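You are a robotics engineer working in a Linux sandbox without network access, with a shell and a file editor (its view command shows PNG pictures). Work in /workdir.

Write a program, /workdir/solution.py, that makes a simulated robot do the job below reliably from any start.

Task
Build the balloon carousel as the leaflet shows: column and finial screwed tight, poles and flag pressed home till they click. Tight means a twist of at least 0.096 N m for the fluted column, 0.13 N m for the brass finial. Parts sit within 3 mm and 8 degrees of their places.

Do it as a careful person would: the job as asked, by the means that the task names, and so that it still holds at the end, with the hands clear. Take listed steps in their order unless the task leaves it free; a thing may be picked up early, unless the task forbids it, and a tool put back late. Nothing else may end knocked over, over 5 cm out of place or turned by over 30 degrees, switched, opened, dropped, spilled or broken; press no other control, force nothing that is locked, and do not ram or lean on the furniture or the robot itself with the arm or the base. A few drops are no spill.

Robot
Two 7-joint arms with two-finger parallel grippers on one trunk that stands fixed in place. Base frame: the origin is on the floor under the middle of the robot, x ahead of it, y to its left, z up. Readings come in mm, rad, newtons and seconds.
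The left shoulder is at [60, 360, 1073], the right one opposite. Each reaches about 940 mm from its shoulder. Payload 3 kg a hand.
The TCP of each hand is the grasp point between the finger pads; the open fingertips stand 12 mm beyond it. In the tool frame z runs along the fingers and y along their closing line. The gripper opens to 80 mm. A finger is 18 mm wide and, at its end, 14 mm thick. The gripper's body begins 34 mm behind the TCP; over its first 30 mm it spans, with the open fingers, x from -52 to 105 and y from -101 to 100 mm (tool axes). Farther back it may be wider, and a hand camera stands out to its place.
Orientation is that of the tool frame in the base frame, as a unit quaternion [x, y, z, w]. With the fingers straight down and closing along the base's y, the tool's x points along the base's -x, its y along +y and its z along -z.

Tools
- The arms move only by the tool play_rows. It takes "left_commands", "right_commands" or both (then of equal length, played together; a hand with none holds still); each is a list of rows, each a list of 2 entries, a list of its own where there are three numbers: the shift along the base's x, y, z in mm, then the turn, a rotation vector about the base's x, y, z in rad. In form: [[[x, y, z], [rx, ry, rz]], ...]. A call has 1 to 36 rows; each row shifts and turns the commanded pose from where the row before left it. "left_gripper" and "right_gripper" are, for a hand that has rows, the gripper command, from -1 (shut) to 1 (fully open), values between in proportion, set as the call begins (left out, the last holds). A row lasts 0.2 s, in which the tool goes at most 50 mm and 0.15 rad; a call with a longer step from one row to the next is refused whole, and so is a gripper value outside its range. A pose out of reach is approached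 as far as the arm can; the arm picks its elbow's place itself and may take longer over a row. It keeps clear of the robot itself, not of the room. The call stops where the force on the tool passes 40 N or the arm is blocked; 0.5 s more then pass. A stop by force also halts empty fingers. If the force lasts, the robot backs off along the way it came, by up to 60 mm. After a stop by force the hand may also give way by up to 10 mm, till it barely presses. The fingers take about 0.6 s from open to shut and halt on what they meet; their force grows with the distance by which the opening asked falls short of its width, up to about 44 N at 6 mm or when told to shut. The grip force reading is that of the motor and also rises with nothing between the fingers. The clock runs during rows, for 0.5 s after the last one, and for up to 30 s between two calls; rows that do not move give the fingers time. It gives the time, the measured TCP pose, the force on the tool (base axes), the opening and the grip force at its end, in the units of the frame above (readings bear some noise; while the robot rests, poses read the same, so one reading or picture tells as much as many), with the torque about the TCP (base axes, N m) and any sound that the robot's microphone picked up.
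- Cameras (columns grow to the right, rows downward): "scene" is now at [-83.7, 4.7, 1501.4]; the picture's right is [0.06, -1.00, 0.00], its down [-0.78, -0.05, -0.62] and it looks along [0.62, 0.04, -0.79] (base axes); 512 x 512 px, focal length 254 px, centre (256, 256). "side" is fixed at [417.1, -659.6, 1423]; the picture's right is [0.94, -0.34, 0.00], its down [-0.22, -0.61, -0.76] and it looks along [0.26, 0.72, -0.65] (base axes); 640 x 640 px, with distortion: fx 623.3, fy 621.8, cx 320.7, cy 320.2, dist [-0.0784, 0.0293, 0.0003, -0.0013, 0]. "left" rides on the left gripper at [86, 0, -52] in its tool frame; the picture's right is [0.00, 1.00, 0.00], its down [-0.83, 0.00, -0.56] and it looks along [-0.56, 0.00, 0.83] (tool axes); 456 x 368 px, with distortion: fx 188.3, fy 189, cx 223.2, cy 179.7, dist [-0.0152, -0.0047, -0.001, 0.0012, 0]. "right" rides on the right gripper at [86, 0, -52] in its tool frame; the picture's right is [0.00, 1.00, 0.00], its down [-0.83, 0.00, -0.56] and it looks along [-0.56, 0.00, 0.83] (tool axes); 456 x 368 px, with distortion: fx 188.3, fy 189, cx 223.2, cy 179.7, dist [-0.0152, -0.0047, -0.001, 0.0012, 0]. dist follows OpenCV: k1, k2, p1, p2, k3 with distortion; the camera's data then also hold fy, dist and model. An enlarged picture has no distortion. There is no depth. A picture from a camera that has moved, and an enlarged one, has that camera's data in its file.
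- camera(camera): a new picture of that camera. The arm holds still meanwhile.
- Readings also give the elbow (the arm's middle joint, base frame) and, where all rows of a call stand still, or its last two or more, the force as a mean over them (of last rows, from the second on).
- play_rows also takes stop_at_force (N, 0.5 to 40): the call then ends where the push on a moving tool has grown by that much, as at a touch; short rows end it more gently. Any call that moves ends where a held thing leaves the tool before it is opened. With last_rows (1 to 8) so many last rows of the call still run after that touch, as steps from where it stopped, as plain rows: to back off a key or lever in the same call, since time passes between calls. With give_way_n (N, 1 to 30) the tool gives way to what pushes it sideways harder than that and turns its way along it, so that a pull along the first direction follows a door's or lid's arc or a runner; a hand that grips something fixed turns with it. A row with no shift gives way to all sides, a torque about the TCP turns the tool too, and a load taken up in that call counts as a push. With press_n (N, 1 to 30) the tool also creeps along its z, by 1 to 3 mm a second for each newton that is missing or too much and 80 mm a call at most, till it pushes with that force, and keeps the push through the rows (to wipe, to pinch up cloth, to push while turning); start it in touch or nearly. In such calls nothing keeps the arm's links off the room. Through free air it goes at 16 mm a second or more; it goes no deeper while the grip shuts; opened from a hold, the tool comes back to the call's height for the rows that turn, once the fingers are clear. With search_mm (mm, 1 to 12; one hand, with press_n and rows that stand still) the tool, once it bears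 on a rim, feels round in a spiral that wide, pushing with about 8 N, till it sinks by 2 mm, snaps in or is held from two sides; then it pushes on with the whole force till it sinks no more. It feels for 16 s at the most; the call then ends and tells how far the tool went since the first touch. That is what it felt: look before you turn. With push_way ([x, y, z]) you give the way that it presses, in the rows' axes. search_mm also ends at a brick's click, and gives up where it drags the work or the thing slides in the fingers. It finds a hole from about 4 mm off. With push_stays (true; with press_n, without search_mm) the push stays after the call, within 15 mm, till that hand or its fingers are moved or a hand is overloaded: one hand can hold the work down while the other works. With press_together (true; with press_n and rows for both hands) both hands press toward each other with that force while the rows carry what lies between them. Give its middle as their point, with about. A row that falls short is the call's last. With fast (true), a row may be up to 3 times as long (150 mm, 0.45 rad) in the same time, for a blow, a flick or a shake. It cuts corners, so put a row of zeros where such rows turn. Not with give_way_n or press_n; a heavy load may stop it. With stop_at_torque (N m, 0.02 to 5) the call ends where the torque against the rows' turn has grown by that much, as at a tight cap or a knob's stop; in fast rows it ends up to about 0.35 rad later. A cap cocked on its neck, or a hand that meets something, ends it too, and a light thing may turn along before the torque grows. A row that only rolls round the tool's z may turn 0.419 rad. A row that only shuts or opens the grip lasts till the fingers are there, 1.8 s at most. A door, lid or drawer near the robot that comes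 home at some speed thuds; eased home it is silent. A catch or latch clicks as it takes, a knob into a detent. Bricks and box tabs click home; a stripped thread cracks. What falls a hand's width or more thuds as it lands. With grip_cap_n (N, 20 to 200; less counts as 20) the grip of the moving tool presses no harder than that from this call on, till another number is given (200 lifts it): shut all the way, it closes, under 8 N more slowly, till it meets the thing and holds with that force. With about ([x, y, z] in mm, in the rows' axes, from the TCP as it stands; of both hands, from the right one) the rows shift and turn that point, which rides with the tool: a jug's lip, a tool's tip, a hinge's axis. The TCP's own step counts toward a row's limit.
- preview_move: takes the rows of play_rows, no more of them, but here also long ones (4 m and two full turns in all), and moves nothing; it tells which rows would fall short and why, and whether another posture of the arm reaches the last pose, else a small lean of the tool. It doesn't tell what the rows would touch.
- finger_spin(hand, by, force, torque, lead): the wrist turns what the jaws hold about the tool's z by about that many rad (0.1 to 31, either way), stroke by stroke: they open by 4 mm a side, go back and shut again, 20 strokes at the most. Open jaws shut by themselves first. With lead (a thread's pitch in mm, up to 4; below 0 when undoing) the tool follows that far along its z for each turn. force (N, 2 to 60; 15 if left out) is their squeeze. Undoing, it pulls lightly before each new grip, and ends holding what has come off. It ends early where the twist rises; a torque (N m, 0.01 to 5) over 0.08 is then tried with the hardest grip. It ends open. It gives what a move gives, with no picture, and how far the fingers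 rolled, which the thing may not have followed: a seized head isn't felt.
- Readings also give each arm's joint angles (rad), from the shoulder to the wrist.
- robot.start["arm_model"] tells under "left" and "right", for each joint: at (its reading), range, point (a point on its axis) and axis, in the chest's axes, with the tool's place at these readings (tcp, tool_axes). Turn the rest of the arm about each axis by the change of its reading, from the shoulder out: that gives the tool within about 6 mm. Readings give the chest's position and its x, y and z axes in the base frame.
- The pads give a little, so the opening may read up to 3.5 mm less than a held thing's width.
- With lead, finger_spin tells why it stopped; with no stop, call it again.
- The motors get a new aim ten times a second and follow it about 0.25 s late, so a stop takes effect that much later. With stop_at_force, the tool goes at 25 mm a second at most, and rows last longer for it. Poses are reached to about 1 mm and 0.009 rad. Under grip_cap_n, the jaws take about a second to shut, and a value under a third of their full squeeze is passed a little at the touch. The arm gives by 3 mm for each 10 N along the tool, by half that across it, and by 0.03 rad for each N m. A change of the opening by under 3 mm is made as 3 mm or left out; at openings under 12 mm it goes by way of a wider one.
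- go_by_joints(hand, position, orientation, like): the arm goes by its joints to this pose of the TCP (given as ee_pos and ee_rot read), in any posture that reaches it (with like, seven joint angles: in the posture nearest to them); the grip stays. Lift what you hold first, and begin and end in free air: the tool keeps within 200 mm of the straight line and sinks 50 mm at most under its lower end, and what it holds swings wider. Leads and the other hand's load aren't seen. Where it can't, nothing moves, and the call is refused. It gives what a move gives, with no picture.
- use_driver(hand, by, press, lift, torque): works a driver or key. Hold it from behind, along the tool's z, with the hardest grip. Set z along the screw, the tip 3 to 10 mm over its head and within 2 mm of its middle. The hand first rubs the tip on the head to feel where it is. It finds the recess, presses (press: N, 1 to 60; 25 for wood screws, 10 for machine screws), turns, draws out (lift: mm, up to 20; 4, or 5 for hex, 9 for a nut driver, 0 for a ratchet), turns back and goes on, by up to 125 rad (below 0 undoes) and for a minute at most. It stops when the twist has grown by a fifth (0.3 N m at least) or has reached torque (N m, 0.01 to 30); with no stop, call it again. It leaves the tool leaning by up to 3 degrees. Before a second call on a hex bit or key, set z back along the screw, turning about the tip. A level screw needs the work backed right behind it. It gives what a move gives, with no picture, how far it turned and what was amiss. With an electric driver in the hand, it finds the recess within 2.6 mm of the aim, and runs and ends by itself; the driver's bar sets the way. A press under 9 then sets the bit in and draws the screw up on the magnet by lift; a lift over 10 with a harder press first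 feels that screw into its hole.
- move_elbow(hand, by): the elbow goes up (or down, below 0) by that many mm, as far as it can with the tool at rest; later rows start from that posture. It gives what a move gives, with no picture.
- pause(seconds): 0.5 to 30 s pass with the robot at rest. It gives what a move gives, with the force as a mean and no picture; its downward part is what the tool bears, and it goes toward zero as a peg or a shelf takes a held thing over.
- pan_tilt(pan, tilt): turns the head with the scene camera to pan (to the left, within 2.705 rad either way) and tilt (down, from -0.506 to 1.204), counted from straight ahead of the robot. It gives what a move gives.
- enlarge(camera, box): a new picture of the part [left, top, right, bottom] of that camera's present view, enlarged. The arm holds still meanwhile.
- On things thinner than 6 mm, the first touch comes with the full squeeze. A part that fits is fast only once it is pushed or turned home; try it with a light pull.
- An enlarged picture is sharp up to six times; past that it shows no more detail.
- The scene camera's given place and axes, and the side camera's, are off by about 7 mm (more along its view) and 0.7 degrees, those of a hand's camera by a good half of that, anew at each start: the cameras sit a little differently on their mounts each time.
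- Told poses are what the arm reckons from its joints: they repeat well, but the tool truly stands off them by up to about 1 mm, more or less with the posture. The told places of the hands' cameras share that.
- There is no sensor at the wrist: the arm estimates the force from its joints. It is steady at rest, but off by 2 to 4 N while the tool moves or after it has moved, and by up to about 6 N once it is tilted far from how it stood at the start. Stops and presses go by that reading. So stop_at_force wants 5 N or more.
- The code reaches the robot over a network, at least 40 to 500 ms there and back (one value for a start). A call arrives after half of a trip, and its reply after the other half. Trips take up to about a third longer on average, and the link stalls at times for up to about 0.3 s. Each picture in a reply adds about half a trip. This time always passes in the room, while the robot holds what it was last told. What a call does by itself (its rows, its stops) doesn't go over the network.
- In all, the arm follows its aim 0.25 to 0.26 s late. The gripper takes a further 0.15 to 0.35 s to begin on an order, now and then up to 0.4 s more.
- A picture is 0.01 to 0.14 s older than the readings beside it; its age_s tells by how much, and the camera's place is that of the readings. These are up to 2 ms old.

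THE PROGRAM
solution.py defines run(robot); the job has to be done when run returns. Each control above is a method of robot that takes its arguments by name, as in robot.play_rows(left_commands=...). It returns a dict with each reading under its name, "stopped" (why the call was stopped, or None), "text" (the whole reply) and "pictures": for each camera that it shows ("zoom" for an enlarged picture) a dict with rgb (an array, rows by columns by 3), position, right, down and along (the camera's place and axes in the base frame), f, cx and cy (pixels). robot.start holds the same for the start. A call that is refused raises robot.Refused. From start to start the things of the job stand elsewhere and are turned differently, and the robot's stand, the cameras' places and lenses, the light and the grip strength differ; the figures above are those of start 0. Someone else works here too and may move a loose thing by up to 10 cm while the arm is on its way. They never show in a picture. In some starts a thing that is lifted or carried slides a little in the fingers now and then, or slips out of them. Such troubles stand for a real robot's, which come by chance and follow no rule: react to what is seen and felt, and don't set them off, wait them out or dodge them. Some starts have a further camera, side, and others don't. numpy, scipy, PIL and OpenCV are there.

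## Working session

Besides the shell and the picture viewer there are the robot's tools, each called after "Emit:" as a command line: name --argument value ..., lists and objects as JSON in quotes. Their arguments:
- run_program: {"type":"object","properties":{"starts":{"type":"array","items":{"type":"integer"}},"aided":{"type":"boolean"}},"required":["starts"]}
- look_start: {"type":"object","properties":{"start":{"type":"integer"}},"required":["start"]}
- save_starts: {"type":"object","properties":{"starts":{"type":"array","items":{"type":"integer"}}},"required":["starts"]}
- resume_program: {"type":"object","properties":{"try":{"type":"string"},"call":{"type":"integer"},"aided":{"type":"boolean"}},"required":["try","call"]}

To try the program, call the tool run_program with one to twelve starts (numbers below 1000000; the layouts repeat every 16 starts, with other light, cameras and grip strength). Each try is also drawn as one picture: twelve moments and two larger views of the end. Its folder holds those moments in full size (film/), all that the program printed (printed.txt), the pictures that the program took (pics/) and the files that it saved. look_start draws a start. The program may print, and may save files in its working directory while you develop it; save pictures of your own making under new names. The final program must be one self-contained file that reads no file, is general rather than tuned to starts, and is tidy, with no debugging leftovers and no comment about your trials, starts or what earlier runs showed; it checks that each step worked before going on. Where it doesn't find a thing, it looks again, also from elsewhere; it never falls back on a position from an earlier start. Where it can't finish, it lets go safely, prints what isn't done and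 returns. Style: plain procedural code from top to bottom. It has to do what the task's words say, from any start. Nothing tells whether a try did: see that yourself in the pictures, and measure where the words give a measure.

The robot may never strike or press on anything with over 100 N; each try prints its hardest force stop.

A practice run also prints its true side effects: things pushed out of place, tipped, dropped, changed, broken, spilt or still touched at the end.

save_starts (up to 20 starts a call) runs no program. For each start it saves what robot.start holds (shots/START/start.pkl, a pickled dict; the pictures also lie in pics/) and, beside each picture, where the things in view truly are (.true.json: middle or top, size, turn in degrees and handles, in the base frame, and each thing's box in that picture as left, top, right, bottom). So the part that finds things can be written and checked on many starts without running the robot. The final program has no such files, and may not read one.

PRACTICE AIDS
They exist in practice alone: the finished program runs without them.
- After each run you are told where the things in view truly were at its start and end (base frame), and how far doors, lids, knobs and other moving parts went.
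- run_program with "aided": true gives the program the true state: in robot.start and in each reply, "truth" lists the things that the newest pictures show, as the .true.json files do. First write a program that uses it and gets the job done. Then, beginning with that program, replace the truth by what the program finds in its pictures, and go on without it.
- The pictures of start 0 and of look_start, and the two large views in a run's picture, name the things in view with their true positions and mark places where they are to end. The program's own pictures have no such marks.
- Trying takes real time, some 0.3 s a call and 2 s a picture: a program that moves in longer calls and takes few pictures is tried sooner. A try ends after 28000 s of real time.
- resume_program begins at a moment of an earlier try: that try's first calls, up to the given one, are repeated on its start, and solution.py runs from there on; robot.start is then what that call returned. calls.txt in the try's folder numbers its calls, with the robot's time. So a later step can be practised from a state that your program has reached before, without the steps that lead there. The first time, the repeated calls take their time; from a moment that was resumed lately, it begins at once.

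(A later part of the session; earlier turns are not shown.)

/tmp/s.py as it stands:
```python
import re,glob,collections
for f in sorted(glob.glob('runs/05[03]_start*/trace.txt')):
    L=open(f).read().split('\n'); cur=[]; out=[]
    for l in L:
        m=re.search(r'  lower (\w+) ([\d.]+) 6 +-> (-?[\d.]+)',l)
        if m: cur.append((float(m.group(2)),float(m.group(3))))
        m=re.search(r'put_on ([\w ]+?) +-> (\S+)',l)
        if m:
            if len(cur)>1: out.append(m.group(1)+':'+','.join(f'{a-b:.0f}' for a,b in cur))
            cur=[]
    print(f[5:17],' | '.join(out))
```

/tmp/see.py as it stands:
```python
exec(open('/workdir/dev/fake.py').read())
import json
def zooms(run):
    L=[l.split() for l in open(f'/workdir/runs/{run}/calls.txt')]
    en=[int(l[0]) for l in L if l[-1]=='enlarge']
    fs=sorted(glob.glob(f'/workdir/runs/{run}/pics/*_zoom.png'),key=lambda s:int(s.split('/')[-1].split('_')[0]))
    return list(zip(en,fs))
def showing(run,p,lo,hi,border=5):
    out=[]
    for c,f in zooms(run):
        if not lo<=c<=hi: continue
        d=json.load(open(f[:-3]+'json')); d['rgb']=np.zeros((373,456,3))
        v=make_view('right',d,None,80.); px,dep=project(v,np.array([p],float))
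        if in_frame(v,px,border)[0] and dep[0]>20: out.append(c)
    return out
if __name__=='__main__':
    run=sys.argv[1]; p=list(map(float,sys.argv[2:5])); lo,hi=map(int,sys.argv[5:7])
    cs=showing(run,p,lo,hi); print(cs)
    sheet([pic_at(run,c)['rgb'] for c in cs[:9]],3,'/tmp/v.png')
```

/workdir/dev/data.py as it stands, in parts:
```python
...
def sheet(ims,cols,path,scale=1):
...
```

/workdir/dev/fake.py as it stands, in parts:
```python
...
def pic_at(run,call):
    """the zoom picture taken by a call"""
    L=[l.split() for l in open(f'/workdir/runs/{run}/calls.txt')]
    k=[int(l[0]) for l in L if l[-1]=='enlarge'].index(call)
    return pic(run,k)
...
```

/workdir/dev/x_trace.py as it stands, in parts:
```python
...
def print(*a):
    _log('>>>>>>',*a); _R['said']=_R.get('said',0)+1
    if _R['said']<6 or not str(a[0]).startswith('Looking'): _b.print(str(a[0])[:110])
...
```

Emit:
run_program --starts '[126,108,134,132,133,135,136,137,138,139,140,141]'

```text
start 126: the program ran to its end; ended at 928 s after 517 calls; force stops 0; side effects: none; picture: runs/055_start126/film.png
truly, at the start (base frame, mm): carousel base middle [660.0, 58.0, 747.0], turned -24.0 degrees; little balloon middle [571.0, -63.0, 745.0], turned 177.0 degrees; little balloon middle [554.0, -225.0, 745.0], turned -167.0 degrees; little balloon middle [653.0, -246.0, 745.0], turned -143.0 degrees; little balloon middle [828.0, 118.0, 745.0], turned 43.0 degrees; striped canopy middle [654.0, 367.0, 739.0], turned -57.0 degrees; fluted column middle [822.0, 273.0, 803.0], turned -89.0 degrees; brass pole middle [647.0, -122.0, 788.0], turned -88.0 degrees; brass pole middle [707.0, -119.0, 788.0], turned -88.0 degrees; brass pole middle [767.0, -116.0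, 788.0], turned -88.0 degrees; brass pole middle [826.0, -114.0, 788.0], turned -88.0 degrees; brass finial middle [831.0, 426.0, 734.0], turned -57.0 degrees; little flag middle [625.0, 191.0, 725.0], turned -159.0 degrees; peg board middle [822.0, 328.0, 732.0], turned -89.0 degrees; carousel parts board middle [738.0, -150.0, 738.0], turned -88.0 degrees
truly, at the end (base frame, mm): carousel base middle [659.0, 59.0, 747.0], turned -33.0 degrees; little balloon middle [703.0, 68.0, 805.0], turned -161.0 degrees; little balloon middle [669.0, 14.0, 805.0], turned 162.0 degrees; little balloon middle [650.0, 104.0, 805.0], turned -116.0 degrees; little balloon middle [614.0, 49.0, 805.0], turned 93.0 degrees; striped canopy middle [659.0, 58.0, 873.0], turned -123.0 degrees; fluted column middle [659.0, 59.0, 832.0], turned -121.0 degrees; brass pole middle [668.0, 14.0, 812.0], turned -108.0 degrees; brass pole middle [704.0, 68.0, 812.0], turned -88.0 degrees; brass pole middle [650.0, 104.0, 812.0], turned -45.0 degrees; brass pole middle [614.0, 50.0, 812.0], turned -54.0 degrees; brass finial middle [659.0, 59.0, 906.0], turned -128.0 degrees; little flag middle [653.0, 63.0, 931.0], turned 145.0 degrees
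The carousel is built.
real 1353 cpu 85

start 108: the program ran to its end; ended at 1036 s after 545 calls; force stops 0; side effects: none; picture: runs/055_start108/film.png
truly, at the start (base frame, mm): carousel base middle [774.0, 94.0, 747.0], turned 61.0 degrees; little balloon middle [737.0, -281.0, 745.0], turned -122.0 degrees; little balloon middle [536.0, 128.0, 745.0], turned -23.0 degrees; little balloon middle [877.0, -226.0, 745.0], turned -54.0 degrees; little balloon middle [868.0, -163.0, 745.0], turned -112.0 degrees; striped canopy middle [638.0, 369.0, 739.0], turned 166.0 degrees; fluted column middle [790.0, 261.0, 803.0], turned -93.0 degrees; brass pole middle [615.0, -68.0, 788.0], turned -100.0 degrees; brass pole middle [674.0, -79.0, 788.0], turned -100.0 degrees; brass pole middle [733.0, -90.0, 788.0], turned -100.0 degrees; brass pole middle [792.0, -100.0, 788.0], turned -100.0 degrees; brass finial middle [851.0, 317.0, 734.0], turned -170.0 degrees; little flag middle [764.0, 444.0, 726.0], turned 37.0 degrees; carousel parts board middle [698.0, -116.0, 738.0], turned -100.0 degrees; straw hat brim middle [650.0, -430.0, 729.0], turned -78.0 degrees; hat band middle [795.0, -380.0, 726.0], turned -90.0 degrees
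truly, at the end (base frame, mm): carousel base middle [686.0, 45.0, 747.0], turned 47.0 degrees; little balloon middle [639.0, 43.0, 805.0], turned -73.0 degrees; little balloon middle [685.0, 91.0, 805.0], turned -91.0 degrees; little balloon middle [687.0, -2.0, 805.0], turned -13.0 degrees; little balloon middle [731.0, 46.0, 805.0], turned 10.0 degrees; striped canopy middle [686.0, 45.0, 873.0], turned 137.0 degrees; fluted column middle [686.0, 45.0, 832.0], turned -126.0 degrees; brass pole middle [640.0, 43.0, 812.0], turned -7.0 degrees; brass pole middle [732.0, 46.0, 812.0], turned -99.0 degrees; brass pole middle [687.0, -1.0, 812.0], turned 171.0 degrees; brass pole middle [684.0, 91.0, 812.0], turned 29.0 degrees; brass finial middle [686.0, 45.0, 906.0], turned 126.0 degrees; little flag middle [690.0, 40.0, 931.0], turned -47.0 degrees
The carousel is built.
real 1512 cpu 87

start 134: the program ran to its end; ended at 932 s after 550 calls; force stops 0; side effects: none; picture: runs/055_start134/film.png
truly, at the start (base frame, mm): carousel base middle [650.0, 38.0, 747.0], turned 84.0 degrees; little balloon middle [611.0, -308.0, 745.0], turned 87.0 degrees; little balloon middle [789.0, -157.0, 745.0], turned 80.0 degrees; little balloon middle [711.0, -122.0, 745.0], turned -28.0 degrees; little balloon middle [620.0, -75.0, 745.0], turned 144.0 degrees; striped canopy middle [699.0, 271.0, 739.0], turned 91.0 degrees; fluted column middle [825.0, 133.0, 803.0], turned -91.0 degrees; brass pole middle [639.0, -222.0, 788.0], turned -81.0 degrees; brass pole middle [698.0, -212.0, 788.0], turned -81.0 degrees; brass pole middle [757.0, -203.0, 788.0], turned -81.0 degrees; brass pole middle [816.0, -193.0, 788.0], turned -81.0 degrees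; brass finial middle [568.0, 240.0, 734.0], turned -88.0 degrees; little flag middle [795.0, 279.0, 725.0], turned -77.0 degrees; carousel parts board middle [733.0, -239.0, 738.0], turned -81.0 degrees; peg board middle [826.0, 188.0, 732.0], turned -91.0 degrees; hat band middle [795.0, -430.0, 726.0], turned -90.0 degrees
truly, at the end (base frame, mm): carousel base middle [651.0, 40.0, 747.0], turned 78.0 degrees; little balloon middle [689.0, 66.0, 805.0], turned 102.0 degrees; little balloon middle [677.0, 2.0, 805.0], turned -56.0 degrees; little balloon middle [626.0, 78.0, 805.0], turned 128.0 degrees; little balloon middle [613.0, 15.0, 805.0], turned -103.0 degrees; striped canopy middle [651.0, 40.0, 873.0], turned 79.0 degrees; fluted column middle [651.0, 40.0, 832.0], turned -112.0 degrees; brass pole middle [613.0, 15.0, 812.0], turned 18.0 degrees; brass pole middle [689.0, 65.0, 812.0], turned -72.0 degrees; brass pole middle [676.0, 2.0, 812.0], turned -156.0 degrees; brass pole middle [626.0, 79.0, 812.0], turned 65.0 degrees; brass finial middle [651.0, 40.0, 906.0], turned -160.0 degrees; little flag middle [645.0, 41.0, 931.0], turned 171.0 degrees
The carousel is built.
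real 1429 cpu 93

start 132: the program ran to its end; ended at 1202 s after 620 calls; force stops 0; side effects: none; picture: runs/055_start132/film.png
truly, at the start (base frame, mm): carousel base middle [762.0, 10.0, 747.0], turned -138.0 degrees; little balloon middle [589.0, -8.0, 745.0], turned 131.0 degrees; little balloon middle [730.0, -332.0, 745.0], turned 32.0 degrees; little balloon middle [551.0, -266.0, 745.0], turned -125.0 degrees; little balloon middle [818.0, -128.0, 745.0], turned 12.0 degrees; striped canopy middle [620.0, 260.0, 739.0], turned -93.0 degrees; fluted column middle [769.0, 180.0, 803.0], turned -74.0 degrees; brass pole middle [577.0, -194.0, 788.0], turned -82.0 degrees; brass pole middle [636.0, -186.0, 788.0], turned -82.0 degrees; brass pole middle [696.0, -177.0, 788.0], turned -82.0 degrees; brass pole middle [755.0, -168.0, 788.0], turned -82.0 degrees; brass finial middle [620.0, 79.0, 734.0], turned -136.0 degrees; little flag middle [872.0, 340.0, 726.0], turned 102.0 degrees; carousel parts board middle [670.0, -213.0, 738.0], turned -82.0 degrees; peg board middle [755.0, 233.0, 732.0], turned -74.0 degrees; straw hat brim middle [650.0, -480.0, 729.0], turned -78.0 degrees
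truly, at the end (base frame, mm): carousel base middle [691.0, -48.0, 747.0], turned -162.0 degrees; little balloon middle [712.0, -7.0, 805.0], turned 90.0 degrees; little balloon middle [732.0, -69.0, 805.0], turned -48.0 degrees; little balloon middle [650.0, -27.0, 805.0], turned 4.0 degrees; little balloon middle [669.0, -89.0, 805.0], turned 137.0 degrees; striped canopy middle [691.0, -47.0, 873.0], turned -162.0 degrees; fluted column middle [691.0, -48.0, 832.0], turned 139.0 degrees; brass pole middle [650.0, -27.0, 812.0], turned 101.0 degrees; brass pole middle [670.0, -89.0, 812.0], turned 174.0 degrees; brass pole middle [732.0, -68.0, 812.0], turned -105.0 degrees; brass pole middle [711.0, -7.0, 812.0], turned -47.0 degrees; brass finial middle [691.0, -48.0, 906.0], turned 166.0 degrees; little flag middle [684.0, -50.0, 931.0], turned -160.0 degrees
Looking again: the base is not where it was.
The carousel is built.
real 1771 cpu 139

start 133: the program ran to its end; ended at 1381 s after 698 calls; force stops 0; side effects: none; picture: runs/055_start133/film.png
truly, at the start (base frame, mm): carousel base middle [720.0, -30.0, 747.0], turned -89.0 degrees; little balloon middle [622.0, -320.0, 745.0], turned -166.0 degrees; little balloon middle [544.0, -144.0, 745.0], turned 177.0 degrees; little balloon middle [544.0, -261.0, 745.0], turned 129.0 degrees; little balloon middle [854.0, -220.0, 732.0], turned -86.0 degrees; striped canopy middle [658.0, 207.0, 739.0], turned 14.0 degrees; fluted column middle [801.0, 221.0, 803.0], turned -85.0 degrees; brass pole middle [623.0, -170.0, 788.0], turned -91.0 degrees; brass pole middle [683.0, -171.0, 788.0], turned -91.0 degrees; brass pole middle [743.0, -172.0, 788.0], turned -91.0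 degrees; brass pole middle [803.0, -173.0, 788.0], turned -91.0 degrees; brass finial middle [805.0, 156.0, 734.0], turned -117.0 degrees; little flag middle [883.0, 276.0, 726.0], turned 82.0 degrees; carousel parts board middle [713.0, -204.0, 738.0], turned -91.0 degrees; peg board middle [796.0, 276.0, 732.0], turned -85.0 degrees
truly, at the end (base frame, mm): carousel base middle [696.0, -20.0, 747.0], turned -95.0 degrees; little balloon middle [661.0, -49.0, 805.0], turned -134.0 degrees; little balloon middle [667.0, 15.0, 805.0], turned 88.0 degrees; little balloon middle [726.0, -55.0, 805.0], turned -59.0 degrees; little balloon middle [732.0, 10.0, 805.0], turned -178.0 degrees; striped canopy middle [697.0, -19.0, 873.0], turned -5.0 degrees; fluted column middle [696.0, -20.0, 832.0], turned -106.0 degrees; brass pole middle [667.0, 15.0, 812.0], turned 60.0 degrees; brass pole middle [731.0, 10.0, 812.0], turned -92.0 degrees; brass pole middle [726.0, -55.0, 812.0], turned -109.0 degrees; brass pole middle [661.0, -50.0, 812.0], turned -51.0 degrees; brass finial middle [696.0, -20.0, 906.0], turned -164.0 degrees; little flag middle [703.0, -21.0, 931.0], turned -8.0 degrees
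Looking again: stopped in row 5 (right hand): the held thing left the tool; the commanded pose is now the meas
The carousel is built.
real 2057 cpu 284

start 135: the program ran to its end; ended at 893 s after 479 calls; force stops 0; side effects: none; picture: runs/055_start135/film.png
truly, at the start (base frame, mm): carousel base middle [670.0, -9.0, 747.0], turned 127.0 degrees; little balloon middle [567.0, -269.0, 745.0], turned 70.0 degrees; little balloon middle [720.0, -297.0, 745.0], turned 84.0 degrees; little balloon middle [540.0, -175.0, 745.0], turned 9.0 degrees; little balloon middle [842.0, -122.0, 745.0], turned 142.0 degrees; striped canopy middle [636.0, 177.0, 739.0], turned -16.0 degrees; fluted column middle [794.0, 205.0, 803.0], turned -78.0 degrees; brass pole middle [637.0, -161.0, 788.0], turned -94.0 degrees; brass pole middle [697.0, -165.0, 788.0], turned -94.0 degrees; brass pole middle [757.0, -169.0, 788.0], turned -94.0 degrees; brass pole middle [817.0, -172.0, 788.0], turned -94.0 degrees; brass finial middle [703.0, 400.0, 734.0], turned 134.0 degrees; little flag middle [689.0, 311.0, 725.0], turned 87.0 degrees; carousel parts board middle [725.0, -199.0, 738.0], turned -94.0 degrees; peg board middle [782.0, 259.0, 732.0], turned -78.0 degrees; straw hat brim middle [650.0, -480.0, 729.0], turned -78.0 degrees
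truly, at the end (base frame, mm): carousel base middle [670.0, -13.0, 747.0], turned 111.0 degrees; little balloon middle [629.0, 7.0, 805.0], turned 72.0 degrees; little balloon middle [689.0, 30.0, 805.0], turned 41.0 degrees; little balloon middle [651.0, -55.0, 805.0], turned -39.0 degrees; little balloon middle [712.0, -31.0, 805.0], turned -141.0 degrees; striped canopy middle [670.0, -12.0, 873.0], turned -69.0 degrees; fluted column middle [670.0, -13.0, 832.0], turned -106.0 degrees; brass pole middle [651.0, -54.0, 812.0], turned -140.0 degrees; brass pole middle [712.0, -32.0, 812.0], turned -140.0 degrees; brass pole middle [689.0, 29.0, 812.0], turned -39.0 degrees; brass pole middle [629.0, 6.0, 812.0], turned 17.0 degrees; brass finial middle [670.0, -13.0, 906.0], turned 53.0 degrees; little flag middle [673.0, -19.0, 931.0], turned -67.0 degrees
The carousel is built.
real 1499 cpu 125

start 136: the program ran to its end; ended at 1207 s after 608 calls; force stops 0; side effects: none; picture: runs/055_start136/film.png
truly, at the start (base frame, mm): carousel base middle [745.0, -24.0, 747.0], turned 37.0 degrees; little balloon middle [577.0, -367.0, 745.0], turned -93.0 degrees; little balloon middle [679.0, -156.0, 745.0], turned 140.0 degrees; little balloon middle [660.0, -384.0, 745.0], turned 26.0 degrees; little balloon middle [774.0, -158.0, 745.0], turned -134.0 degrees; striped canopy middle [604.0, 193.0, 739.0], turned -25.0 degrees; fluted column middle [777.0, 205.0, 803.0], turned -84.0 degrees; brass pole middle [599.0, -229.0, 788.0], turned -89.0 degrees; brass pole middle [659.0, -227.0, 788.0], turned -89.0 degrees; brass pole middle [719.0, -226.0, 788.0], turned -89.0 degrees; brass pole middle [779.0, -225.0, 788.0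], turned -89.0 degrees; brass finial middle [763.0, 363.0, 736.0], turned 16.0 degrees; little flag middle [724.0, 188.0, 725.0], turned 133.0 degrees; peg board middle [771.0, 260.0, 732.0], turned -84.0 degrees; carousel parts board middle [689.0, -259.0, 738.0], turned -89.0 degrees; carousel leaflet middle [967.0, 58.0, 853.0], turned -86.0 degrees
truly, at the end (base frame, mm): carousel base middle [608.0, -40.0, 747.0], turned 14.0 degrees; little balloon middle [569.0, -16.0, 805.0], turned -78.0 degrees; little balloon middle [632.0, 0.0, 805.0], turned 98.0 degrees; little balloon middle [585.0, -79.0, 805.0], turned -176.0 degrees; little balloon middle [647.0, -63.0, 805.0], turned 42.0 degrees; striped canopy middle [609.0, -39.0, 873.0], turned -76.0 degrees; fluted column middle [608.0, -40.0, 832.0], turned -137.0 degrees; brass pole middle [569.0, -16.0, 812.0], turned 54.0 degrees; brass pole middle [632.0, 0.0, 812.0], turned -36.0 degrees; brass pole middle [647.0, -64.0, 812.0], turned -135.0 degrees; brass pole middle [584.0, -79.0, 812.0], turned 85.0 degrees; brass finial middle [608.0, -40.0, 906.0], turned 120.0 degrees; little flag middle [610.0, -46.0, 931.0], turned -71.0 degrees
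Looking again: stopped in row 5 (right hand): the held thing left the tool; the commanded pose is now the meas
The carousel is built.
real 1699 cpu 132

start 137: the program ran to its end; ended at 1144 s after 576 calls; force stops 0; side effects: none; picture: runs/055_start137/film.png
truly, at the start (base frame, mm): carousel base middle [719.0, 69.0, 747.0], turned 179.0 degrees; little balloon middle [861.0, -136.0, 745.0], turned -170.0 degrees; little balloon middle [801.0, -115.0, 745.0], turned -178.0 degrees; little balloon middle [551.0, -74.0, 745.0], turned -172.0 degrees; little balloon middle [687.0, -95.0, 745.0], turned -90.0 degrees; striped canopy middle [615.0, 258.0, 739.0], turned -14.0 degrees; fluted column middle [799.0, 219.0, 803.0], turned -97.0 degrees; brass pole middle [636.0, -203.0, 788.0], turned -98.0 degrees; brass pole middle [695.0, -211.0, 788.0], turned -98.0 degrees; brass pole middle [755.0, -219.0, 788.0], turned -98.0 degrees; brass pole middle [814.0, -227.0, 788.0], turned -98.0 degrees; brass finial middle [694.0, 372.0, 734.0], turned 42.0 degrees; little flag middle [585.0, 100.0, 725.0], turned -124.0 degrees; peg board middle [806.0, 274.0, 732.0], turned -97.0 degrees; carousel parts board middle [721.0, -247.0, 738.0], turned -98.0 degrees
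truly, at the end (base frame, mm): carousel base middle [689.0, 25.0, 747.0], turned 154.0 degrees; little balloon middle [674.0, 69.0, 805.0], turned 121.0 degrees; little balloon middle [733.0, 40.0, 805.0], turned -100.0 degrees; little balloon middle [645.0, 11.0, 805.0], turned 0.0 degrees; little balloon middle [704.0, -19.0, 805.0], turned -110.0 degrees; striped canopy middle [689.0, 26.0, 873.0], turned -26.0 degrees; fluted column middle [689.0, 25.0, 832.0], turned -141.0 degrees; brass pole middle [674.0, 69.0, 812.0], turned 47.0 degrees; brass pole middle [732.0, 40.0, 812.0], turned -70.0 degrees; brass pole middle [704.0, -18.0, 812.0], turned -162.0 degrees; brass pole middle [645.0, 11.0, 812.0], turned 17.0 degrees; brass finial middle [689.0, 25.0, 906.0], turned -46.0 degrees; little flag middle [686.0, 20.0, 931.0], turned -120.0 degrees
Looking again: the base is not where it was.
The carousel is built.
real 1640 cpu 129

start 138: the program ran to its end; ended at 984 s after 548 calls; force stops 0; side effects: none; picture: runs/055_start138/film.png
truly, at the start (base frame, mm): carousel base middle [697.0, -72.0, 747.0], turned 73.0 degrees; little balloon middle [553.0, -365.0, 745.0], turned -106.0 degrees; little balloon middle [658.0, 49.0, 745.0], turned 71.0 degrees; little balloon middle [760.0, -343.0, 745.0], turned 105.0 degrees; little balloon middle [677.0, -354.0, 745.0], turned -112.0 degrees; striped canopy middle [575.0, 174.0, 739.0], turned -42.0 degrees; fluted column middle [771.0, 199.0, 803.0], turned -66.0 degrees; brass pole middle [594.0, -214.0, 788.0], turned -87.0 degrees; brass pole middle [654.0, -211.0, 788.0], turned -87.0 degrees; brass pole middle [714.0, -207.0, 788.0], turned -87.0 degrees;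 brass pole middle [774.0, -204.0, 788.0], turned -87.0 degrees; brass finial middle [716.0, 205.0, 734.0], turned -23.0 degrees; little flag middle [696.0, 122.0, 725.0], turned 155.0 degrees; peg board middle [748.0, 249.0, 732.0], turned -66.0 degrees; carousel parts board middle [686.0, -241.0, 738.0], turned -87.0 degrees; straw hat brim middle [650.0, -530.0, 729.0], turned -78.0 degrees
truly, at the end (base frame, mm): carousel base middle [657.0, -84.0, 747.0], turned 29.0 degrees; little balloon middle [613.0, -71.0, 805.0], turned -97.0 degrees; little balloon middle [669.0, -40.0, 805.0], turned 176.0 degrees; little balloon middle [645.0, -128.0, 805.0], turned -138.0 degrees; little balloon middle [701.0, -96.0, 805.0], turned -69.0 degrees; striped canopy middle [656.0, -84.0, 873.0], turned -61.0 degrees; fluted column middle [657.0, -84.0, 832.0], turned -120.0 degrees; brass pole middle [613.0, -71.0, 812.0], turned 130.0 degrees; brass pole middle [645.0, -128.0, 812.0], turned 178.0 degrees; brass pole middle [701.0, -96.0, 812.0], turned -88.0 degrees; brass pole middle [670.0, -40.0, 812.0], turned -33.0 degrees; brass finial middle [657.0, -84.0, 906.0], turned -82.0 degrees; little flag middle [660.0, -90.0, 931.0], turned -60.0 degrees
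The carousel is built.
real 1508 cpu 105

start 139: the program ran to its end; ended at 975 s after 546 calls; force stops 0; side effects: none; picture: runs/055_start139/film.png
truly, at the start (base frame, mm): carousel base middle [624.0, 30.0, 747.0], turned -94.0 degrees; little balloon middle [860.0, 56.0, 745.0], turned -12.0 degrees; little balloon middle [680.0, -108.0, 745.0], turned -54.0 degrees; little balloon middle [771.0, -46.0, 745.0], turned -39.0 degrees; little balloon middle [755.0, -127.0, 745.0], turned 163.0 degrees; striped canopy middle [602.0, 178.0, 739.0], turned 179.0 degrees; fluted column middle [774.0, 213.0, 803.0], turned -64.0 degrees; brass pole middle [614.0, -236.0, 788.0], turned -80.0 degrees; brass pole middle [673.0, -225.0, 788.0], turned -80.0 degrees; brass pole middle [732.0, -215.0, 788.0], turned -80.0 degrees; brass pole middle [791.0, -204.0, 788.0], turned -80.0 degrees; brass finial middle [753.0, 405.0, 734.0], turned -35.0 degrees; little flag middle [733.0, 181.0, 726.0], turned -10.0 degrees; carousel parts board middle [708.0, -252.0, 738.0], turned -80.0 degrees; peg board middle [750.0, 262.0, 732.0], turned -64.0 degrees
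truly, at the end (base frame, mm): carousel base middle [626.0, 34.0, 747.0], turned -106.0 degrees; little balloon middle [666.0, 57.0, 805.0], turned -88.0 degrees; little balloon middle [649.0, -5.0, 805.0], turned -153.0 degrees; little balloon middle [604.0, 74.0, 805.0], turned 123.0 degrees; little balloon middle [586.0, 12.0, 805.0], turned 62.0 degrees; striped canopy middle [627.0, 34.0, 873.0], turned 164.0 degrees; fluted column middle [626.0, 34.0, 832.0], turned -91.0 degrees; brass pole middle [586.0, 12.0, 812.0], turned 48.0 degrees; brass pole middle [648.0, -6.0, 812.0], turned -138.0 degrees; brass pole middle [666.0, 57.0, 812.0], turned -77.0 degrees; brass pole middle [603.0, 74.0, 812.0], turned 56.0 degrees; brass finial middle [626.0, 34.0, 906.0], turned -113.0 degrees; little flag middle [620.0, 36.0, 931.0], turned 166.0 degrees
The carousel is built.
real 1491 cpu 102

start 140: the program ran to its end; ended at 1022 s after 538 calls; force stops 0; side effects: none; picture: runs/055_start140/film.png
truly, at the start (base frame, mm): carousel base middle [774.0, 94.0, 747.0], turned 61.0 degrees; little balloon middle [737.0, -281.0, 745.0], turned -122.0 degrees; little balloon middle [536.0, 128.0, 745.0], turned -23.0 degrees; little balloon middle [877.0, -226.0, 745.0], turned -54.0 degrees; little balloon middle [868.0, -163.0, 745.0], turned -112.0 degrees; striped canopy middle [638.0, 369.0, 739.0], turned 166.0 degrees; fluted column middle [790.0, 261.0, 803.0], turned -93.0 degrees; brass pole middle [615.0, -68.0, 788.0], turned -100.0 degrees; brass pole middle [674.0, -79.0, 788.0], turned -100.0 degrees; brass pole middle [733.0, -90.0, 788.0], turned -100.0 degrees; brass pole middle [792.0, -100.0, 788.0], turned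 -100.0 degrees; brass finial middle [851.0, 317.0, 734.0], turned -170.0 degrees; little flag middle [764.0, 444.0, 726.0], turned 37.0 degrees; carousel parts board middle [698.0, -116.0, 738.0], turned -100.0 degrees; peg board middle [793.0, 316.0, 732.0], turned -93.0 degrees; straw hat brim middle [650.0, -430.0, 729.0], turned -78.0 degrees
truly, at the end (base frame, mm): carousel base middle [683.0, 44.0, 747.0], turned 32.0 degrees; little balloon middle [638.0, 55.0, 805.0], turned -95.0 degrees; little balloon middle [693.0, 89.0, 805.0], turned -120.0 degrees; little balloon middle [673.0, -1.0, 805.0], turned -11.0 degrees; little balloon middle [727.0, 34.0, 805.0], turned -107.0 degrees; striped canopy middle [684.0, 45.0, 873.0], turned 122.0 degrees; fluted column middle [683.0, 44.0, 832.0], turned -132.0 degrees; brass pole middle [673.0, -1.0, 812.0], turned -152.0 degrees; brass pole middle [728.0, 34.0, 812.0], turned -121.0 degrees; brass pole middle [693.0, 89.0, 812.0], turned -45.0 degrees; brass pole middle [638.0, 54.0, 812.0], turned 16.0 degrees; brass finial middle [683.0, 44.0, 906.0], turned 128.0 degrees; little flag middle [687.0, 39.0, 931.0], turned -56.0 degrees
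The carousel is built.
real 1521 cpu 88

start 141: the program ran to its end; ended at 1033 s after 568 calls; force stops 0; side effects: none; picture: runs/055_start141/film.png
truly, at the start (base frame, mm): carousel base middle [711.0, 89.0, 747.0], turned 54.0 degrees; little balloon middle [537.0, 54.0, 745.0], turned 89.0 degrees; little balloon middle [775.0, -153.0, 763.0], turned -118.0 degrees; little balloon middle [653.0, -194.0, 745.0], turned 84.0 degrees; little balloon middle [821.0, -220.0, 745.0], turned -7.0 degrees; striped canopy middle [622.0, 418.0, 739.0], turned -50.0 degrees; fluted column middle [813.0, 329.0, 803.0], turned -72.0 degrees; brass pole middle [584.0, -92.0, 788.0], turned -81.0 degrees; brass pole middle [643.0, -83.0, 788.0], turned -81.0 degrees; brass pole middle [702.0, -73.0, 788.0], turned -81.0 degrees; brass pole middle [761.0, -63.0, 788.0], turned -81.0 degrees; brass finial middle [568.0, 261.0, 734.0], turned 21.0 degrees; little flag middle [668.0, 254.0, 726.0], turned -54.0 degrees; carousel parts board middle [678.0, -109.0, 738.0], turned -81.0 degrees; straw hat brim middle [650.0, -380.0, 729.0], turned -78.0 degrees; hat band middle [795.0, -330.0, 726.0], turned -90.0 degrees
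truly, at the end (base frame, mm): carousel base middle [668.0, 60.0, 747.0], turned 32.0 degrees; little balloon middle [713.0, 50.0, 805.0], turned 95.0 degrees; little balloon middle [659.0, 16.0, 805.0], turned 155.0 degrees; little balloon middle [678.0, 105.0, 805.0], turned -132.0 degrees; little balloon middle [623.0, 70.0, 805.0], turned 105.0 degrees; striped canopy middle [668.0, 60.0, 873.0], turned -57.0 degrees; fluted column middle [668.0, 60.0, 832.0], turned -103.0 degrees; brass pole middle [658.0, 16.0, 812.0], turned -125.0 degrees; brass pole middle [678.0, 105.0, 812.0], turned -46.0 degrees; brass pole middle [713.0, 50.0, 812.0], turned -99.0 degrees; brass pole middle [623.0, 70.0, 812.0], turned 35.0 degrees; brass finial middle [668.0, 60.0, 906.0], turned -9.0 degrees; little flag middle [664.0, 66.0, 931.0], turned 125.0 degrees
The carousel is built.
real 1622 cpu 111
```

```bash
cd /workdir; sed -i 's/05\[03\]/055/' /tmp/s.py; python3 /tmp/s.py; for r in 055_start132 055_start137; do echo == $r; n=$(grep -n 'Looking again' runs/$r/trace.txt | head -1 | cut -d: -f1); sed -n "$((n-22)),$((n+8))p" runs/$r/trace.txt | cut -c1-170; done; for r in runs/055_*; do echo $r $(grep -h ' tighten ' $r/trace.txt | awk '{print $5,$7}') snaps $(grep -c 'snap' $r/trace.txt); done
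```

```text
055_start108 
055_start126 
055_start132 flag:36,11
055_start133 balloon green:36,69 | flag:38,6,9
055_start134 
055_start135 
055_start136 
055_start137 
055_start138 flag:4,10
055_start139 
055_start140 
055_start141 flag:4,8
== 055_start132
    70   53  search [16] pole 4 arr(353045, 3)  -> (<[ 576.9 -194.2  726. ] h-83 t0.1>,0.83) 
    70   53  search [16] finial arr(353045, 3)  -> (<[621.6  79.  718.7] h-44 t0.0>,0.57) 
    70   53  search [16] flag arr(353045, 3)  -> (<[858.1 329.6 728.4] h101 t101.7>,0.61) 
    70   53 take_stock 0  -> None 
      base <[762.4  10.1 719.5] h87 t0.0>
      canopy <[620.7 260.1 720.5] h132 t0.0>
      balloon red <[589.   -8.2 719.3] h73 t0.0>
      balloon blue <[ 729.4 -331.4  718.9] h113 t0.0>
      balloon yellow <[ 551.  -266.5  718.7] h-116 t0.0>
      balloon green <[ 817.3 -128.3  719. ] h-66 t0.0>
      column <[770.  180.2 733.3] h116 t0.0>
      finial <[621.6  79.  718.7] h-44 t0.0>
      flag <[858.1 329.6 728.4] h101 t101.7>
      pole 1 <[ 696.9 -176.6  726.5] h-95 t0.0>
      pole 2 <[ 756.6 -168.4  726.6] h-15 t0.1>
      pole 3 <[ 636.6 -185.7  725.3] h-54 t0.0>
      pole 4 <[ 576.9 -194.2  726. ] h-83 t0.1>
      levels [720.6, 718.4] wall 492 offs [array([ 0.1,  2.5, -0.2, -7.1, -1.8, -7.2]), array([ 2.3,  0.9,  3.5, -4.2,  1.4,  1.2])]
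   103   56    search [1] base arr(9261, 3)  -> (None,0.00) 
   103   56   locate [1] base  -> ! <[762.4  10.1 719.5] h87 t0.0>
   103   56  pick_up base {..}  -> ! {}
   103   56 bring_base_near   -> ! 
>>>>>> Looking again: the base is not where it was.
   109   59 back_off   -> None 
   137   87   base_turn [3] 3.14  -> 0.02 
   137   87  find_base [16]  -> None 
   137   87  search [16] canopy arr(353045, 3)  -> (<[620.6 260.3 720.4] h132 t0.1>,0.74) 
   137   87  search [16] balloon red arr(353045, 3)  -> (<[590.5  -7.8 719.9] h60 t0.0>,0.54) 
   137   87  search [16] balloon blue arr(353045, 3)  -> (<[ 729.1 -331.5  719.7] h71 t0.1>,0.59) 
   137   87  search [16] balloon yellow arr(353045, 3)  -> (<[ 550.8 -266.9  720.8] h24 t0.0>,0.82) 
   137   87  search [16] balloon green arr(353045, 3)  -> (<[ 816.9 -128.6  719.7] h-153 t0.0>,0.52) 
== 055_start137
    74   53  search [16] pole 4 arr(353045, 3)  -> (<[ 815.3 -226.2  726.6] h-113 t0.0>,0.63) 
    74   53  search [16] finial arr(353045, 3)  -> (<[694.1 371.2 719.4] h101 t0.0>,0.65) 
    74   53  search [16] flag arr(353045, 3)  -> (<[602.8  94.9 727. ] h-124 t90.3>,0.55) 
    74   53 take_stock 0  -> None 
      base <[718.6  68.6 720.1] h-136 t0.0>
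      canopy <[614.8 257.2 720. ] h-149 t0.0>
      balloon red <[ 860.2 -136.1  720.8] h99 t0.0>
      balloon blue <[ 800.4 -115.1  720.7] h91 t0.0>
      balloon yellow <[551.6 -74.4 720. ] h167 t0.0>
      balloon green <[687.  -95.4 720.5] h-118 t0.0>
      column <[798.  218.5 733.6] h117 t0.0>
      finial <[694.1 371.2 719.4] h101 t0.0>
      flag <[602.8  94.9 727. ] h-124 t90.3>
      pole 1 <[ 696.5 -210.3  726.9] h-46 t0.1>
      pole 2 <[ 756.  -218.2  726.5] h27 t0.0>
      pole 3 <[ 637.  -202.4  727.1] h116 t0.1>
      pole 4 <[ 815.3 -226.2  726.6] h-113 t0.0>
      levels [720.6, 719.6] wall 492 offs [array([ 0.4,  3.1,  1.6, -4.6,  0.4,  4.1]), array([ 0.3, -5. , -4.7,  8.3, 11.2,  5.2])]
   108   56    search [1] base arr(9261, 3)  -> (None,0.00) 
   108   56   locate [1] base  -> ! <[718.6  68.6 720.1] h-136 t0.0>
   108   56  pick_up base {..}  -> ! {}
   108   56 bring_base_near   -> ! 
>>>>>> Looking again: the base is not where it was.
   114   59 back_off   -> None 
   144   88   base_turn [4] 3.14  -> -0.02 
   144   88  find_base [16]  -> None 
   144   88  search [16] canopy arr(353045, 3)  -> (<[615.  256.9 720.3] h-149 t0.0>,0.69) 
   144   88  search [16] balloon red arr(353045, 3)  -> (<[ 860.  -136.3  721.3] h28 t0.0>,0.55) 
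   144   88  search [16] balloon blue arr(353045, 3)  -> (<[ 800.3 -115.2  721. ] h-159 t0.0>,0.58) 
   144   88  search [16] balloon yellow arr(353045, 3)  -> (<[552.1 -74.3 720. ] h-139 t0.0>,0.61) 
   144   88  search [16] balloon green arr(353045, 3)  -> (<[687.2 -95.  720.3] h114 t0.0>,0.55) 
runs/055_start108 column 0.19 finial 0.18 snaps 5
runs/055_start126 column 0.15 finial 0.25 snaps 5
runs/055_start132 column 0.16 finial 0.15 finial 0.17 snaps 5
runs/055_start133 column 0.15 finial 0.20 snaps 5
runs/055_start134 column 0.16 finial 0.23 snaps 5
runs/055_start135 column 0.26 finial 0.21 snaps 5
runs/055_start136 column 0.15 finial 0.32 snaps 5
runs/055_start137 column 0.25 finial 0.23 snaps 5
runs/055_start138 column 0.23 finial 0.21 snaps 5
runs/055_start139 column 0.16 finial 0.21 snaps 5
runs/055_start140 column 0.22 finial 0.30 snaps 5
runs/055_start141 column 0.17 finial 0.22 snaps 5
```

```bash
cd /workdir; for r in 055_start132 055_start137; do n=$(grep -n 'Looking again' runs/$r/trace.txt | head -1 | cut -d: -f1); sed -n "$((n+14)),$((n+42))p" runs/$r/trace.txt | grep 'base\|lower' | cut -c1-170; done; grep -c "base is not where" runs/05[0-3]*/printed.txt | grep -v ':0'; cat > /tmp/w.py <<'E'
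exec(open('/tmp/see.py').read().split("if __name__")[0])
ims=[]
for run in ('055_start132','055_start137'):
    z=zooms(run); cs=[c for c,f in z if 54<=c<=57 or 88<=c<=95][:3]; print(run,cs)
    ims+=[pic_at(run,c)['rgb'] for c in cs]
sheet(ims,3,'/tmp/v.png')
E
python3 /tmp/w.py; grep -n "def settle_pose" -A24 src/d_find.py; grep -n "def colour_score" -A22 src/*.py; grep -n "def mark_sight" -A22 src/*.py
```

```text
      base <[681.8 -49.5 718.7] h88 t0.0>
   137   87 bring_base_near   -> None 
   184   95   lower left 56.25  -> -0.45 z [768.9 181.  850.5] F [1.7, 1.0, 0.4] op 18.5 clicked False
   191  101     base_turn [1] 0.60  -> 0.00 
   191  101     fit [1] base <[682.5 -48.8 720.6] h88 t0.0> [1] [6] riders=[0] -> (<[682.5 -48.8 720.6] h88 t0.0>,0.88) 
   191  101    look_at_base left  -> True <[682.5 -48.8 720.6] h88 t0.0>
      base <[690.2  -4.4 720.9] h-137 t0.0>
   190   95   locate [1] base  -> 2.42 <[691.6  -3.6 719.1] h-137 t0.0>
   200  100   lower right 37.95  -> -0.15 z [691.2  -3.  777.5] F [0.2, -0.6, -0.1] op 20.6 clicked False
   202  101  pick_up base {..}  -> True right w 7.3 slant 23 <[-23.2   0.   53.7] h-102 t157.4>
   208  107   base_turn [1] 0.60  -> -0.02 
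   208  107   fit [1] base <[690.6  25.6 719.6] h-137 t0.0> [1] [6] riders=[0] -> (<[690.7  25.3 719.3] h-138 t0.0>,0.87) 
   208  107  look_at_base right  -> True <[690.7  25.3 719.3] h-138 t0.0>
   208  107 bring_base_near   -> None 
   234  119   lower left 55.42  -> -0.68 z [798.5 219.3 850. ] F [0.2, -0.7, 0.1] op 18.6 clicked False
runs/050_start108/printed.txt:1
055_start132 [56, 90]
055_start137 [56, 88, 95]
214:def settle_pose(views, name, guess):
215-    """The best fitting pose near a guess, with the share of its edges that the pictures bear out."""
216-    kind, skip = kind_of(name), [name]
217-    middle = guess[0] + guess[1] @ key_of(kind)
218-    views = views_of(views, middle)
219-
220-    def slid(axes):
221-        pose = (middle - axes @ key_of(kind), axes)
222-        return slide(views, kind, raised(pose, -drop_of(name, pose)), skip, LEVEL[:2], 8)
223-
224-    found = []
225-    if tilt(guess[1]) < 0.25 or kind in RESTS:
226-        pose, depth = slid(about(2, heading(guess[1])))[0], 1.0
227-        if not state["table"]:
228-            pose, depth = slide(views, kind, pose, skip, LEVEL[::2], 10)[0], 4.0
229-        found.append(fit(views, kind, pose, skip, [4, 4, depth, 0.003, 0.003, 0.15]))
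230-        if found[0][1] > 0.55 or kind == "base":
231-            return found[0]
232-    tries = about(2, np.array([0, -0.12, 0.12, -0.25, 0.25] if kind == "flag" else [0])) @ guess[1]
233-    if kind in RESTS:
234-        tries = [axes for lean, count in RESTS[kind]
235-                 for axes in about(2, np.arange(count) * 2 * np.pi / count) @ about(1, lean)]
236-    for pose, _ in sorted(map(slid, tries), key=surety)[-3:]:
237-        pose, support = fit(views, kind, pose, skip, [4, 4, 2, 0.2, 0.2, 0.2], reaches=(3, 2.5, 2, 1.5, 1, 0.6, 0.4))
238-        found.append((pose, support * 0.8))
src/d_find.py:118:def colour_score(views, name, pose, blur=1.0):
src/d_find.py-119-    """How well the pictures show a part's colours at a pose, or at many; 1 is enough."""
src/d_find.py-120-    marks = marks_of(name)
src/d_find.py-121-    score = 1.0
src/d_find.py-122-    for colour, points, enough in marks:
src/d_find.py-123-        share = share_seen(views, colour, place_points(pose, points), blur)[0]
src/d_find.py-124-        score = score * (share.mean(-1) / enough) ** (1 / len(marks))
src/d_find.py-125-    return score
src/d_find.py-126-
src/d_find.py-127-
src/d_find.py-128-def inside_others(points, skip):
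src/d_find.py-129-    """Which points lie within a known part or behind a leaflet."""
src/d_find.py-130-    x, y, z = np.moveaxis(points, -1, 0)
src/d_find.py-131-    inside = x > np.interp(y, MAP_Y, state["back"]) + 0.4 * (z - state["table"] - 20)
src/d_find.py-132-    for name, (place, axes) in things.items():
src/d_find.py-133-        if name not in skip:
src/d_find.py-134-            local = (points - place) @ axes
src/d_find.py-135-            margin = 0 if kind_of(name) in ("base", "canopy") else 3
src/d_find.py-136-            inside |= np.hypot(local[..., 0], local[..., 1]) < margin + radius_at(kind_of(name), local[..., 2])
src/d_find.py-137-    return inside
src/d_find.py-138-
src/d_find.py-139-
src/d_find.py-140-def drop_of(name, pose):
src/d_find.py:34:def mark_sight(views, sought=None, skip=()):
src/d_find.py-35-    """Note how far each pixel sees before the fingers or a known part cut it off; one like the sought blinds it."""
src/d_find.py-36-    for view in views:
src/d_find.py-37-        bodies = [(place_points(view["tool"], grid(*zip(low, high))), False)
src/d_find.py-38-                  for low, high in hand_boxes(view["opening"])[:4] + [[-2], [2]]]
src/d_find.py-39-        for name in sorted(things.keys() - {sought, *skip}):
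src/d_find.py-40-            rims = [ring(radius, height, 10) for radius, height, _ in SHAPES[kind_of(name)]["profile"]]
src/d_find.py-41-            bodies.append((place_points(things[name], np.concatenate(rims)),
src/d_find.py-42-                           sought and marks_of(name)[0][0] == marks_of(sought)[0][0]))
src/d_find.py-43-        shadows = [(*project(view, points), alike) for points, alike in bodies]
src/d_find.py-44-        shadows = [(0 if alike else int(depth.max()), pixels) for pixels, depth, alike in shadows if depth.min() > 20]
src/d_find.py-45-        view["sight"] = np.full(view["rgb"].shape[:2], 9999, np.int16)
src/d_find.py-46-        for depth, pixels in sorted(shadows, key=lambda shadow: -shadow[0]):
src/d_find.py-47-            cv2.fillConvexPoly(view["sight"], cv2.convexHull(np.rint(pixels).astype(np.int32)), depth)
src/d_find.py-48-
src/d_find.py-49-
src/d_find.py-50-def table_cells(views):
src/d_find.py-51-    """The cells of the map, how bare the table is at each and how many views show it."""
src/d_find.py-52-    mark_sight(views)
src/d_find.py-53-    cells = grid(MAP_X, MAP_Y, [state["table"]]).reshape(len(MAP_X), len(MAP_Y), 3)
src/d_find.py-54-    return cells, *share_seen(views, "table", cells)
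src/d_find.py-55-
src/d_find.py-56-
```

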